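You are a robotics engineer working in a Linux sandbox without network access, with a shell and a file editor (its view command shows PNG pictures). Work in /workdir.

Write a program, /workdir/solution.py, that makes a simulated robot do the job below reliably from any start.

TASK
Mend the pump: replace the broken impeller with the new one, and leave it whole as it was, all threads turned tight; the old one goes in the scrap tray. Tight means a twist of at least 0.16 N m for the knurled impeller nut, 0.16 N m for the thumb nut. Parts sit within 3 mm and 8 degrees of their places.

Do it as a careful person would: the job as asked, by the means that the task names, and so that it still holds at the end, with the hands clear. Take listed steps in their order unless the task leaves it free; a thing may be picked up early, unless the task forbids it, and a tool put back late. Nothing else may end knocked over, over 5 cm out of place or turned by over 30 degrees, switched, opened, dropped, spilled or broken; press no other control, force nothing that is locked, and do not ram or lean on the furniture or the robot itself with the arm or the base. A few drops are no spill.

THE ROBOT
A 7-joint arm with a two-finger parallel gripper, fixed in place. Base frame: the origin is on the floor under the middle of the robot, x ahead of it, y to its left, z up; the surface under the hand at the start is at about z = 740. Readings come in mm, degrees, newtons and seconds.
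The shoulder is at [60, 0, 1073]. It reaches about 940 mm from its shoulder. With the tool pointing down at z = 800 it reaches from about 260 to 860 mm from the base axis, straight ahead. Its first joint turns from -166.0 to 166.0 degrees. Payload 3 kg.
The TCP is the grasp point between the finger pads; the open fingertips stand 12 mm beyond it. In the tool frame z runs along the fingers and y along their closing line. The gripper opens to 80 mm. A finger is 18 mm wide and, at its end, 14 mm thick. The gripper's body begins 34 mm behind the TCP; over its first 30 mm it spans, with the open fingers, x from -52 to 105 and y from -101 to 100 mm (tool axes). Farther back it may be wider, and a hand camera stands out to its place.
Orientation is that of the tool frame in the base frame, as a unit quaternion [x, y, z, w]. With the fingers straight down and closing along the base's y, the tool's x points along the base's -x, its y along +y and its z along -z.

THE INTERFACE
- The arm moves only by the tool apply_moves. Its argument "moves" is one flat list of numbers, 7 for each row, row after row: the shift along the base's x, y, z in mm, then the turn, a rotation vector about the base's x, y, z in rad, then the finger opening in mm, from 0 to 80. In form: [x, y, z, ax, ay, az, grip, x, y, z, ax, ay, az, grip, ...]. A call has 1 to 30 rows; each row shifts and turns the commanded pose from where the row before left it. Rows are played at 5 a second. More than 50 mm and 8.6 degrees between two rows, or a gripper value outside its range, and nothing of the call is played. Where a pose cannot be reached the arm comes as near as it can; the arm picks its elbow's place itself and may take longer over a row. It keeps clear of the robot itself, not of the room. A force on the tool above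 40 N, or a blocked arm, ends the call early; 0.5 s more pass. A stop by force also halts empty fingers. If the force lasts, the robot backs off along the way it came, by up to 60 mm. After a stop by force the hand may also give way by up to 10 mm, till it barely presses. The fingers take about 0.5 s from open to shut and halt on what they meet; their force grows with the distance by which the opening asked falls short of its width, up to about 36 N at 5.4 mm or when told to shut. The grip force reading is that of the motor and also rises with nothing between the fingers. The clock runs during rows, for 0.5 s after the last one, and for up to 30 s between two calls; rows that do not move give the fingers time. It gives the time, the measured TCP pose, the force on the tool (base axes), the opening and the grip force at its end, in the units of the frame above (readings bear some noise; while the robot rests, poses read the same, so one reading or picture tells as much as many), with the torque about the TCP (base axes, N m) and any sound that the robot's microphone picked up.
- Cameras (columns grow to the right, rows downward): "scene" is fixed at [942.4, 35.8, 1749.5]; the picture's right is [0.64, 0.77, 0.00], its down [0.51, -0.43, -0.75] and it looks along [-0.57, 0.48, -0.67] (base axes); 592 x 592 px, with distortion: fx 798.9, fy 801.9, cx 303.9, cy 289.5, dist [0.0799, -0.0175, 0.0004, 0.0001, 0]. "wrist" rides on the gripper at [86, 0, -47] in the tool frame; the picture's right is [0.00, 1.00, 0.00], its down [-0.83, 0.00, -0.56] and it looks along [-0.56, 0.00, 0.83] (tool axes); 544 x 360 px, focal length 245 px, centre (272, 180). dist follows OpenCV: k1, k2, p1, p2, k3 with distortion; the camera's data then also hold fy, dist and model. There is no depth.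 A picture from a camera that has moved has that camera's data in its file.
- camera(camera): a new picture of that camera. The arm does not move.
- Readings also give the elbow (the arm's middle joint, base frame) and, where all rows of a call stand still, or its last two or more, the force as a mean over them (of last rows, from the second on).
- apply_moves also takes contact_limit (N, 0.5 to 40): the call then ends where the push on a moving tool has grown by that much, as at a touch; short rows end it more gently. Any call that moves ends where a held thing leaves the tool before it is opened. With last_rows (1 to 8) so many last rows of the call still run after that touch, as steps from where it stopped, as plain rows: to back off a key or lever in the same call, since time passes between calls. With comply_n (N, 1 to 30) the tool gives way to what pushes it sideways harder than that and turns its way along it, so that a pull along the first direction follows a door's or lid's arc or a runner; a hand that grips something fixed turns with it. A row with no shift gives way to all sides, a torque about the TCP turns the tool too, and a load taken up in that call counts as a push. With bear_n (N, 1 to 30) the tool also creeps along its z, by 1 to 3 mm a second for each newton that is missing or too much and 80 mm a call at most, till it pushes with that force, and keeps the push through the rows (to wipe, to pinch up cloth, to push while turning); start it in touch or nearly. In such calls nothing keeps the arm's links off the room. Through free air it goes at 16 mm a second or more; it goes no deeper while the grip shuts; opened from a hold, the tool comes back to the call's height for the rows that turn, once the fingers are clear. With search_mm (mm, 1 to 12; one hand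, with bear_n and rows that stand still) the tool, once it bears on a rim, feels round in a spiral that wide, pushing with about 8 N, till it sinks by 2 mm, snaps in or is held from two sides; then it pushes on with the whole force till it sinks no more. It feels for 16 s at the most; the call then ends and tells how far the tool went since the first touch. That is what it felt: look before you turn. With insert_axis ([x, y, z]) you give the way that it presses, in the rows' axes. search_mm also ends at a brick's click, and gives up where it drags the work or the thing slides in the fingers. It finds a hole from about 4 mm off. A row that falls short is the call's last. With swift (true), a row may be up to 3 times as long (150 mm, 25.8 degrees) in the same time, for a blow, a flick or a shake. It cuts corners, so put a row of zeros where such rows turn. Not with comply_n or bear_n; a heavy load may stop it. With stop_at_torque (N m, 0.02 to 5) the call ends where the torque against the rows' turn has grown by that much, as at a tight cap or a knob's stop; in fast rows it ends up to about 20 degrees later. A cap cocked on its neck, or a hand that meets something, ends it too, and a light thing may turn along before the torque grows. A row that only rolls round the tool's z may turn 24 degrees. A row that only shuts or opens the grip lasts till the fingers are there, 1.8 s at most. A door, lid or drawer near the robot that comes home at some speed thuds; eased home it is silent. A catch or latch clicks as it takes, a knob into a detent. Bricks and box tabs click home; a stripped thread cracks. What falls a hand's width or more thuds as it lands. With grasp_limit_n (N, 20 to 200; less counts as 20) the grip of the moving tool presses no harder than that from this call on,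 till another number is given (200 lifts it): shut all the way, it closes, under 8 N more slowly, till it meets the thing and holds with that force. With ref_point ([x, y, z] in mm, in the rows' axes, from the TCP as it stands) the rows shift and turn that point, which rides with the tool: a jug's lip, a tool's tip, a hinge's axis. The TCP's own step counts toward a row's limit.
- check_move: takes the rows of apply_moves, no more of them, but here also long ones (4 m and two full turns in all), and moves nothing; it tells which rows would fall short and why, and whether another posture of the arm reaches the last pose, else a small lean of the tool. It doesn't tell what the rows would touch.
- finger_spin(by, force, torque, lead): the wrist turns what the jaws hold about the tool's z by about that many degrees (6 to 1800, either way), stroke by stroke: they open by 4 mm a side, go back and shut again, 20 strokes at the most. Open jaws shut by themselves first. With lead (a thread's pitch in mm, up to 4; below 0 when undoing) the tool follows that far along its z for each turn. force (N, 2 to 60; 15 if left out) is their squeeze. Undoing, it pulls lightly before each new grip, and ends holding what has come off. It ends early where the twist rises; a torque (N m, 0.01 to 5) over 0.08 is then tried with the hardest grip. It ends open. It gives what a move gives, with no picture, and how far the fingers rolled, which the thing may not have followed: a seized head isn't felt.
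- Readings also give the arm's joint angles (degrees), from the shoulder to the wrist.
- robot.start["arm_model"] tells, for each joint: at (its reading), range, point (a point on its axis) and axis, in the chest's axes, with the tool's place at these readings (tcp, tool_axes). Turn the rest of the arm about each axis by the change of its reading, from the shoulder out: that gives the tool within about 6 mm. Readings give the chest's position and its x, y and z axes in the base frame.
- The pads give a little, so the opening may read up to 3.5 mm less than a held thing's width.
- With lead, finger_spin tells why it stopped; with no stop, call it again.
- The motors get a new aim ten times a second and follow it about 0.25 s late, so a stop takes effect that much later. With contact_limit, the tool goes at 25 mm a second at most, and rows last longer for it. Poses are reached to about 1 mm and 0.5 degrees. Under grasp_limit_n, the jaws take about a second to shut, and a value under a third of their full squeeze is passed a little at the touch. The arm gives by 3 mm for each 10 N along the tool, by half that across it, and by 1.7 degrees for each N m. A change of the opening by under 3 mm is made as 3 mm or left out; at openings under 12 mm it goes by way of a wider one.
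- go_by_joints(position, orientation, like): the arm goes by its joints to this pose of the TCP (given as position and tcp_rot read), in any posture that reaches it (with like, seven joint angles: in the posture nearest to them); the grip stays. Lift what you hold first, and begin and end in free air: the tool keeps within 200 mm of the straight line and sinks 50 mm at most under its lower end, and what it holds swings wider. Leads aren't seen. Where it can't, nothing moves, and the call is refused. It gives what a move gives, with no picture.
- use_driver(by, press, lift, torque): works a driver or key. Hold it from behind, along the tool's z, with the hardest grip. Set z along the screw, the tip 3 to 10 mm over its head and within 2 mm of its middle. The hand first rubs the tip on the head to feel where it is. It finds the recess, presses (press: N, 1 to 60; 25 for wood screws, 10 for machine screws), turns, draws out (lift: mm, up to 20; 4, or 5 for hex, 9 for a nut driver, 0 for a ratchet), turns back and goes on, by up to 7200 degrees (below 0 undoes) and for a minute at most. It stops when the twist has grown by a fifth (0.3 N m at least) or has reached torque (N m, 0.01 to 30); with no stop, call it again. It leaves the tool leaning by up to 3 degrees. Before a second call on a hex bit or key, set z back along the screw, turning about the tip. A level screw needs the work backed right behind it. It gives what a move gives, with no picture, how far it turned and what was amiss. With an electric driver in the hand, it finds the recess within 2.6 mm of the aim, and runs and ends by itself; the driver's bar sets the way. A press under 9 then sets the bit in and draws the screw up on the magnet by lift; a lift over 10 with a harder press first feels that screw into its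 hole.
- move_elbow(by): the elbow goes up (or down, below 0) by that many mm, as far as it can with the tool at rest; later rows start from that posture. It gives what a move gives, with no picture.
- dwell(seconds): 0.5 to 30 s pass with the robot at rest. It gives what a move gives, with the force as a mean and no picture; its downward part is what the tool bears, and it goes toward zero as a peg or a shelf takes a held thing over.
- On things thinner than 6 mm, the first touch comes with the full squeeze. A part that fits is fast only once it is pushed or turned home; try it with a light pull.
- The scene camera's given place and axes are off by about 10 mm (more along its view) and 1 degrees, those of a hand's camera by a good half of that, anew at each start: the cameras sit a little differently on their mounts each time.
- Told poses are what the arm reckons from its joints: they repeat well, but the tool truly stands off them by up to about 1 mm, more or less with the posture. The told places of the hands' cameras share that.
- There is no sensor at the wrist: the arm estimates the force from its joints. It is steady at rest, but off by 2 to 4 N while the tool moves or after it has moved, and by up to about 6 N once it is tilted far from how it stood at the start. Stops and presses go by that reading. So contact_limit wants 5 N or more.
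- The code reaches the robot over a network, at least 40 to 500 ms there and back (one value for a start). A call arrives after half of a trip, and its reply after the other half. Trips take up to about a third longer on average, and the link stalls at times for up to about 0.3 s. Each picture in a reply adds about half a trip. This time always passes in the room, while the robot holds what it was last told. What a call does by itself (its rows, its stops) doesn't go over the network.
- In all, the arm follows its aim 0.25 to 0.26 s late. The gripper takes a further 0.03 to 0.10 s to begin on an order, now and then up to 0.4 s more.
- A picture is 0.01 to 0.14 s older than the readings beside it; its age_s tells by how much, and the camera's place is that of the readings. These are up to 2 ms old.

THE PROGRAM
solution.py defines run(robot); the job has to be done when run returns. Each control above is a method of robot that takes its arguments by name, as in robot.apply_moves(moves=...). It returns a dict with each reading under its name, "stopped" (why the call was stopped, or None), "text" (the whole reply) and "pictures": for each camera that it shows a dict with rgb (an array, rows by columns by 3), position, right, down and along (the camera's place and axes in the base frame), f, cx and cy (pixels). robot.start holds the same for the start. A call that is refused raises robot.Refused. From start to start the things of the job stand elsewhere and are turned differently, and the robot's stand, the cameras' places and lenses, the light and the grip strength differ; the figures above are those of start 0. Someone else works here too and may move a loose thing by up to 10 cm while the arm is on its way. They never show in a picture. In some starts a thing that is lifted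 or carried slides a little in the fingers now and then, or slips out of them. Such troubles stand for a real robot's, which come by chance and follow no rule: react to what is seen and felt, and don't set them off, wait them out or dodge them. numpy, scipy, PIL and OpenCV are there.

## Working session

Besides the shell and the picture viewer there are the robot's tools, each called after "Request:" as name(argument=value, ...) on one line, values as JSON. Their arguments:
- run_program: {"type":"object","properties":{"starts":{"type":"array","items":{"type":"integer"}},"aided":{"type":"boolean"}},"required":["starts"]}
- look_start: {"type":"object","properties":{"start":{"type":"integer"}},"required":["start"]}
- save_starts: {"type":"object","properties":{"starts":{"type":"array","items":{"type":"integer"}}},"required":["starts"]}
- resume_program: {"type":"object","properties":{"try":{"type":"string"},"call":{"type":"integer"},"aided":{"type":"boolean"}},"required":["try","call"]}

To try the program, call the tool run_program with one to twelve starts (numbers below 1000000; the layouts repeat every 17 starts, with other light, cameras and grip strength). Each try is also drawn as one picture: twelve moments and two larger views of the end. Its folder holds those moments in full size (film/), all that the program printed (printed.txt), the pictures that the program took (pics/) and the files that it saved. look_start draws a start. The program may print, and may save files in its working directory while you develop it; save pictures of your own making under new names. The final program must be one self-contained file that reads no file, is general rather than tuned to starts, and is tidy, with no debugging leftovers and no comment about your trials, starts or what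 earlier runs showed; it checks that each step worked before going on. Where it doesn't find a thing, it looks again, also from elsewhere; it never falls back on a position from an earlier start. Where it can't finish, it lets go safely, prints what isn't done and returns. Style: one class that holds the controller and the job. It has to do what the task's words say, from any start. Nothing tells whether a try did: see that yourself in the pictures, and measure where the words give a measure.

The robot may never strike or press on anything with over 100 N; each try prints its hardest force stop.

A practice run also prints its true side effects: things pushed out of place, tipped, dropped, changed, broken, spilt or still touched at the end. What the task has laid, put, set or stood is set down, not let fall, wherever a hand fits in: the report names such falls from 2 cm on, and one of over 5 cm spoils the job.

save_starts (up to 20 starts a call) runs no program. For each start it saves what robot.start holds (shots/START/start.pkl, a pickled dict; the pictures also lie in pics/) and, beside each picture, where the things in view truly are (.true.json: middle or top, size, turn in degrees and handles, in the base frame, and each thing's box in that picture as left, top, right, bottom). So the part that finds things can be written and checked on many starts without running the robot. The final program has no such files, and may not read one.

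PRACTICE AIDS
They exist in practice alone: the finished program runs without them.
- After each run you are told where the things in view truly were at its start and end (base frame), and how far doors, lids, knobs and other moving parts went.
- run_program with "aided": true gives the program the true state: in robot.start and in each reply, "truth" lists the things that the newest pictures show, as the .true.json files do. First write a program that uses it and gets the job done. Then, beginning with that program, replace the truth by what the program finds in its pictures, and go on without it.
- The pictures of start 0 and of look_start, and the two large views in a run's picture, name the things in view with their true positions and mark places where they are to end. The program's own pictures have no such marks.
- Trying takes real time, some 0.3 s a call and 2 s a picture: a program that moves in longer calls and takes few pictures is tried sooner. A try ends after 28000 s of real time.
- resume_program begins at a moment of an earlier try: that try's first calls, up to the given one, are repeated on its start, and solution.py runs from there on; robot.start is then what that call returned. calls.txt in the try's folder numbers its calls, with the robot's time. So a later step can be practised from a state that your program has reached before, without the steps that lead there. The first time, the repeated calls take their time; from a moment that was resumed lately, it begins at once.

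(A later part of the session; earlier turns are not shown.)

View /workdir/v/b.png

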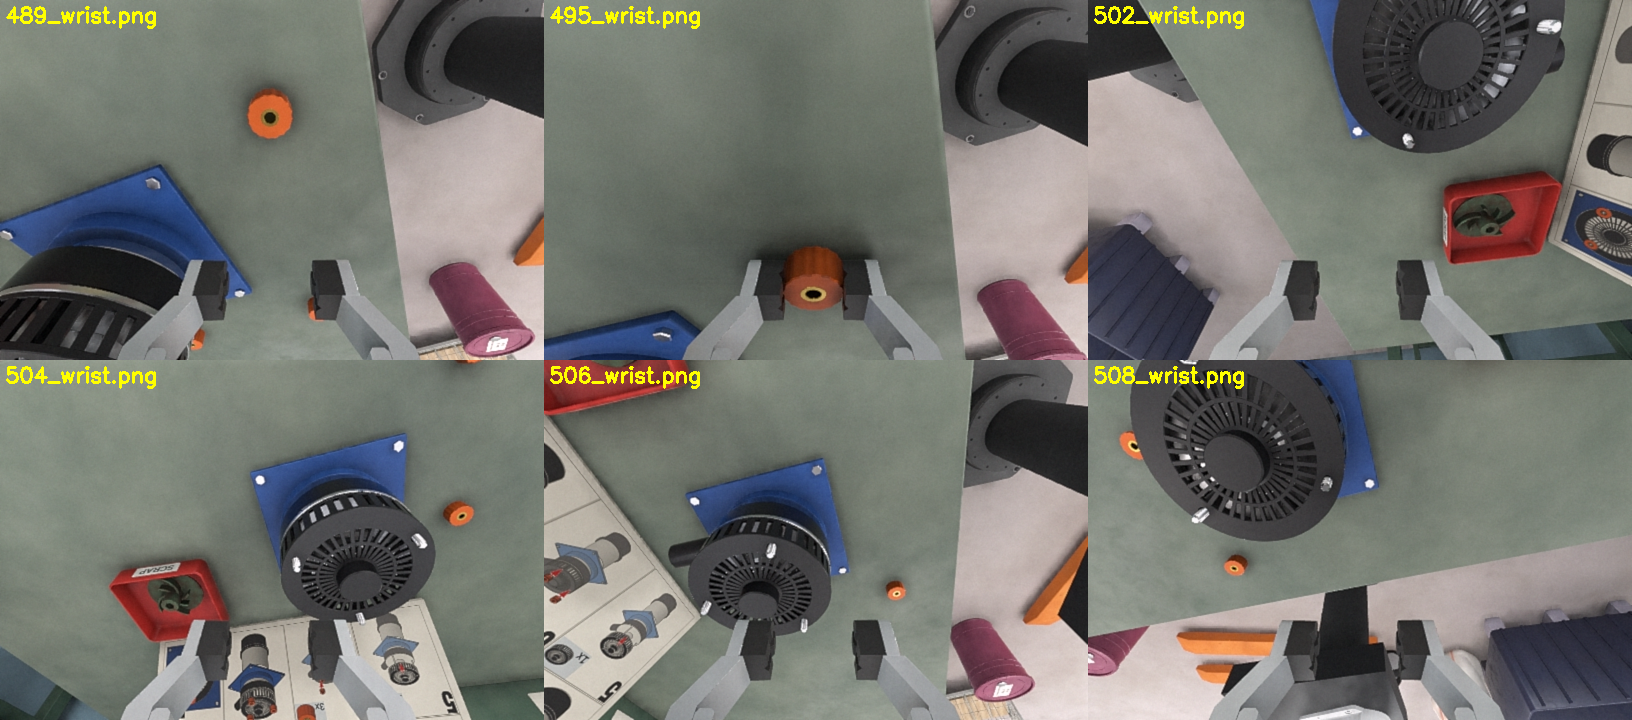

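View /workdir/runs/065_start140/film.png

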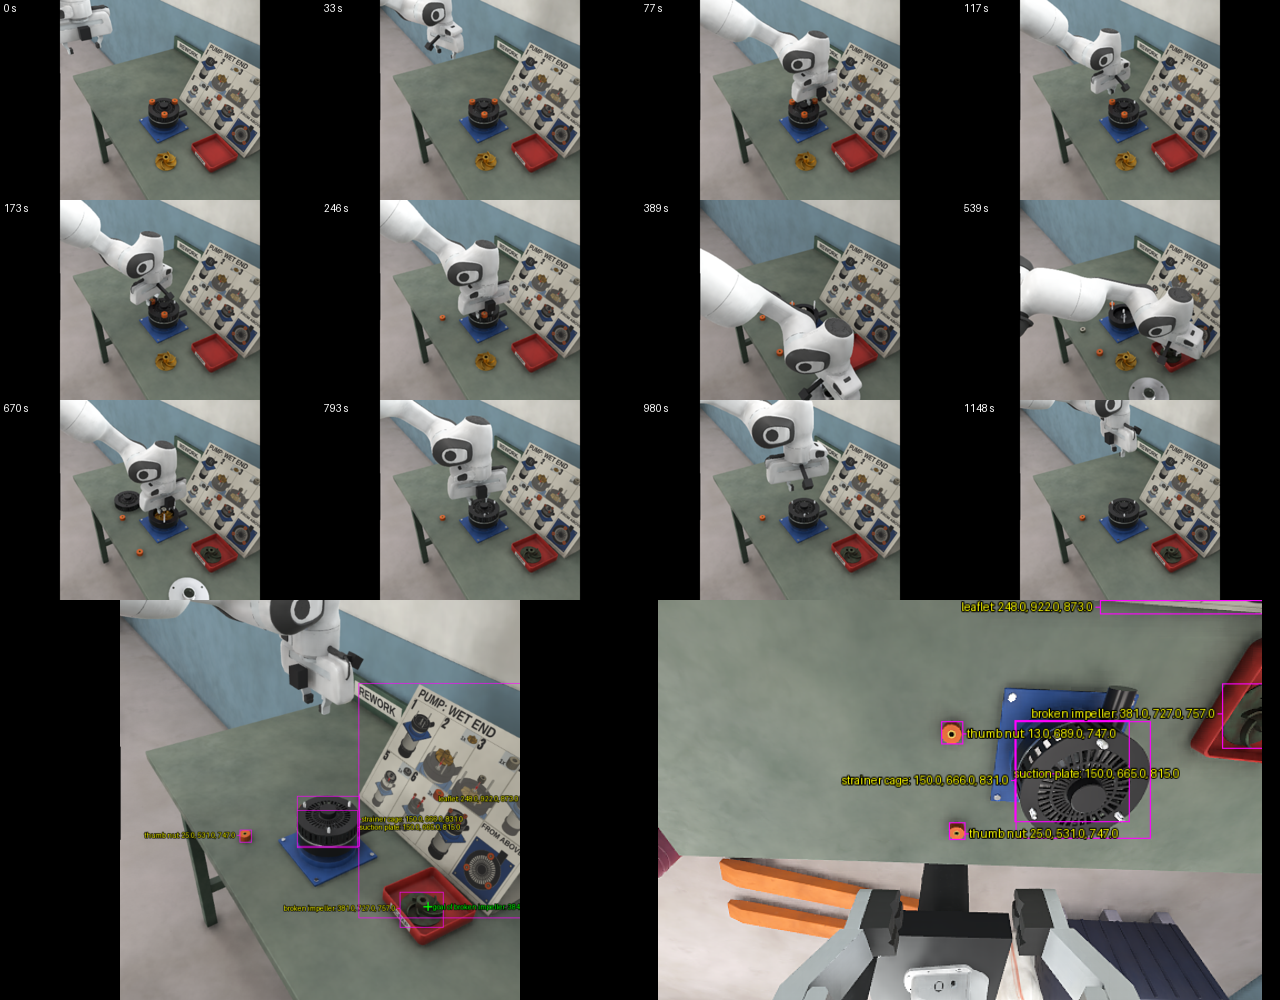

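View /workdir/v/ends.png

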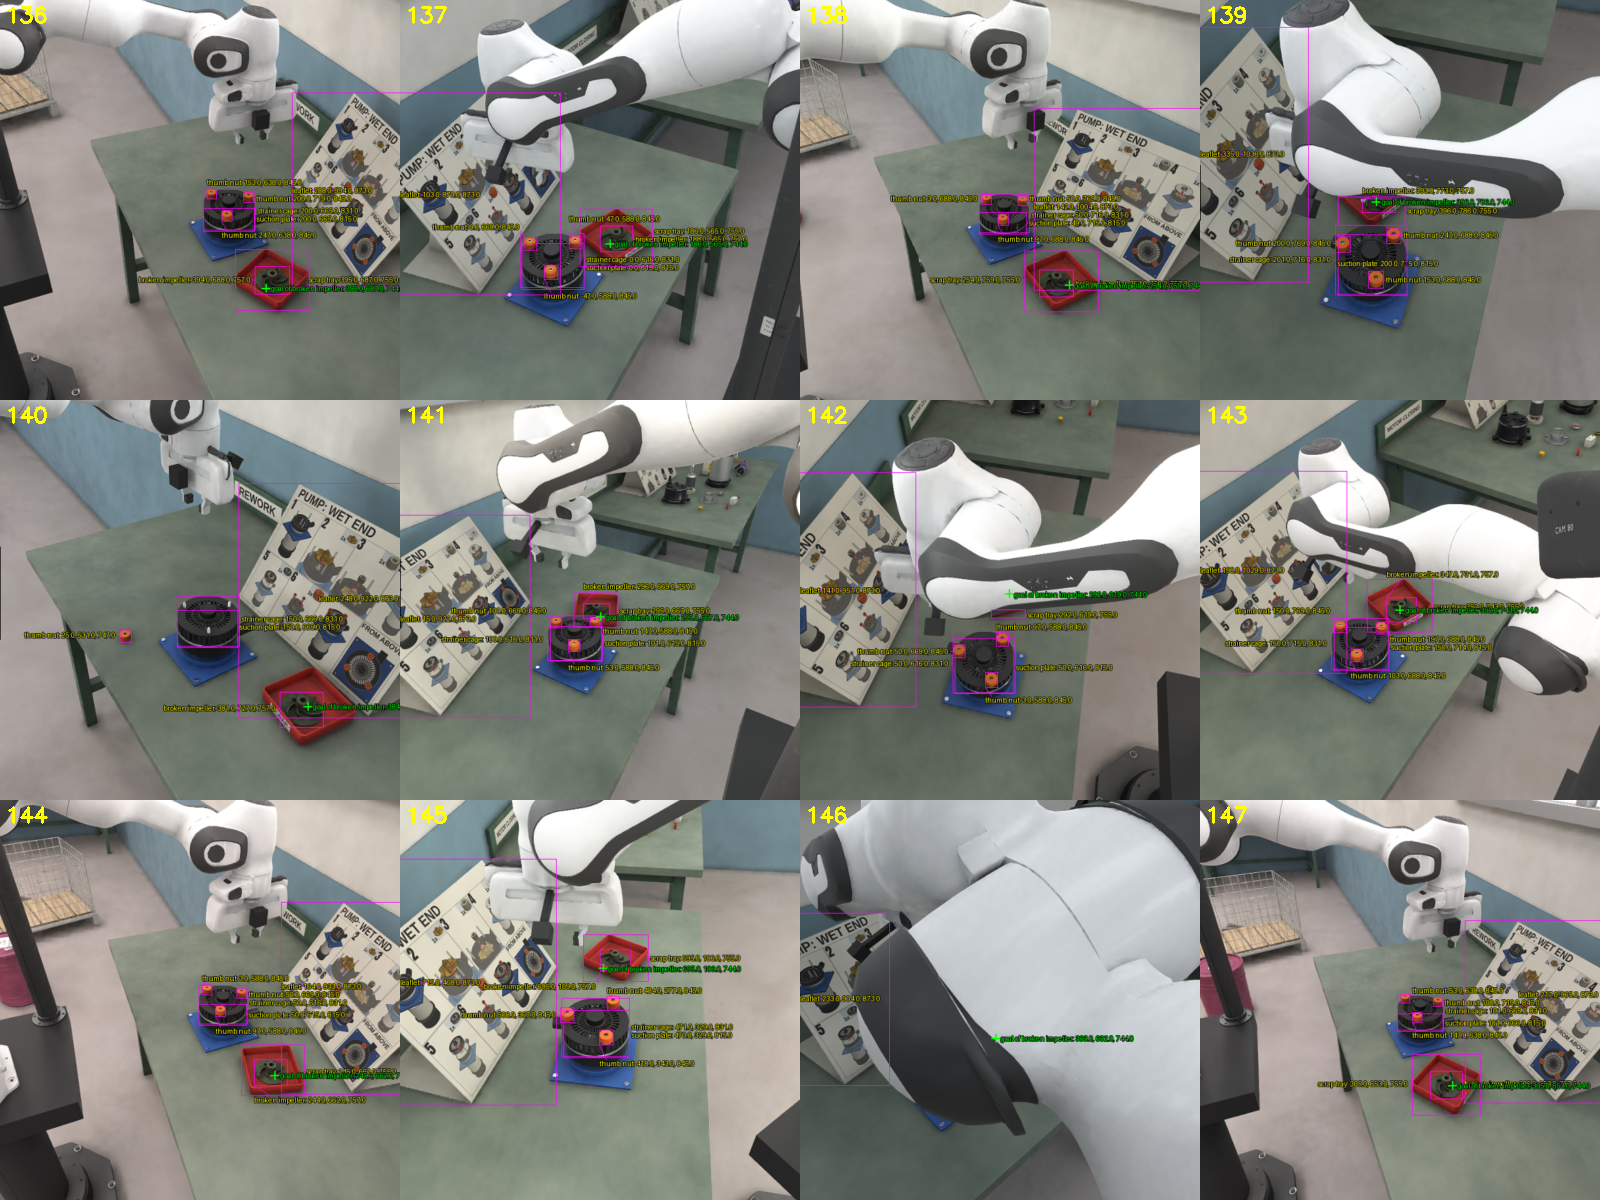

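View /workdir/v/a.png

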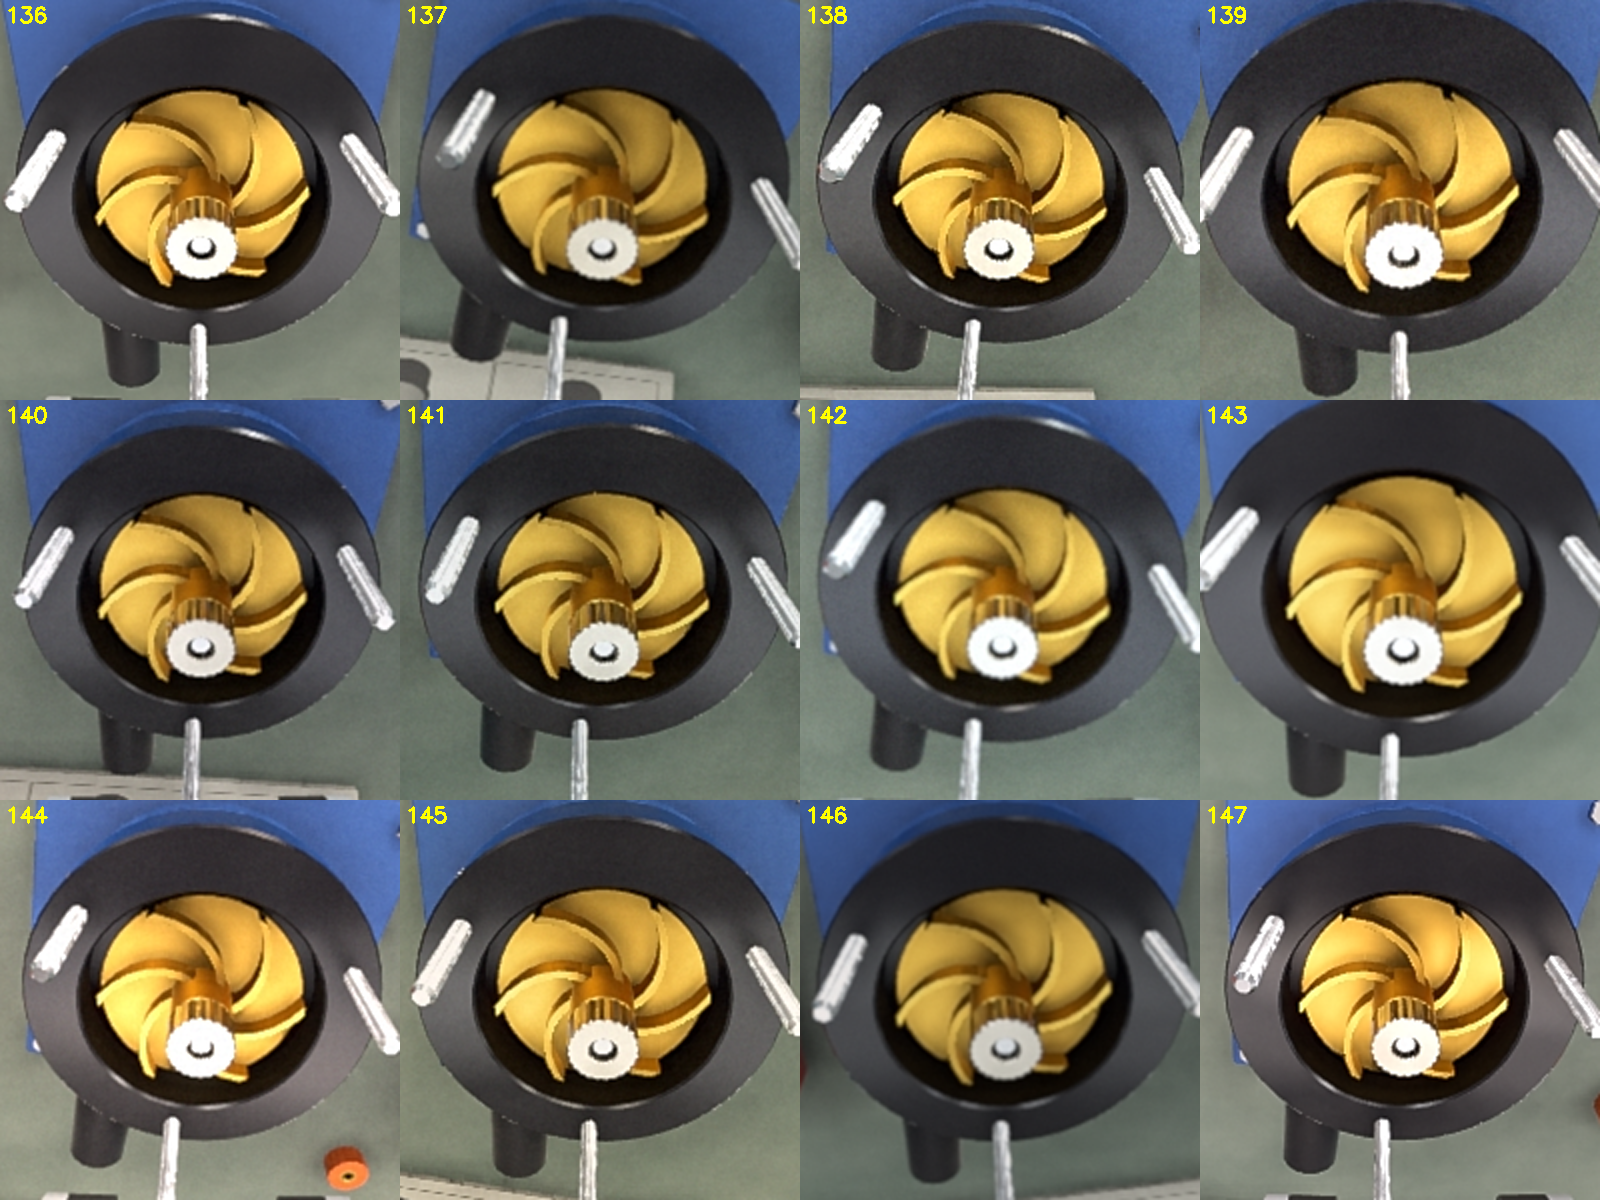

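```bash
cd /workdir && cmp solution.py runs/065_start147/solution.py && echo "solution.py is the version that ran"; grep -c "^class " solution.py; grep -n "^import\|^from\|print(" solution.py; cat runs/065_start*/printed.txt | grep -c "slipped out"; grep -l "slipped out" runs/065_start*/printed.txt
```

```text
solution.py is the version that ran
1
6:from bisect import insort
7:from functools import partial
8:from itertools import combinations
9:from types import SimpleNamespace as Record
11:import cv2
12:import numpy as np
13:from scipy.ndimage import maximum_filter1d
14:from scipy.optimize import least_squares
15:from scipy.spatial.transform import Rotation
1348:                    print(f'Trying again: {trouble}.')
1383:                print(f'Stopped: {trouble}. Not done: ' + '; '.join(title for title, _ in steps) + '.')
1387:            print('Not done: taking the hand clear.')
1389:            print('The pump is mended, and the broken impeller lies in the scrap tray.')
9
runs/065_start136/printed.txt
runs/065_start137/printed.txt
runs/065_start139/printed.txt
runs/065_start140/printed.txt
runs/065_start141/printed.txt
runs/065_start145/printed.txt
```

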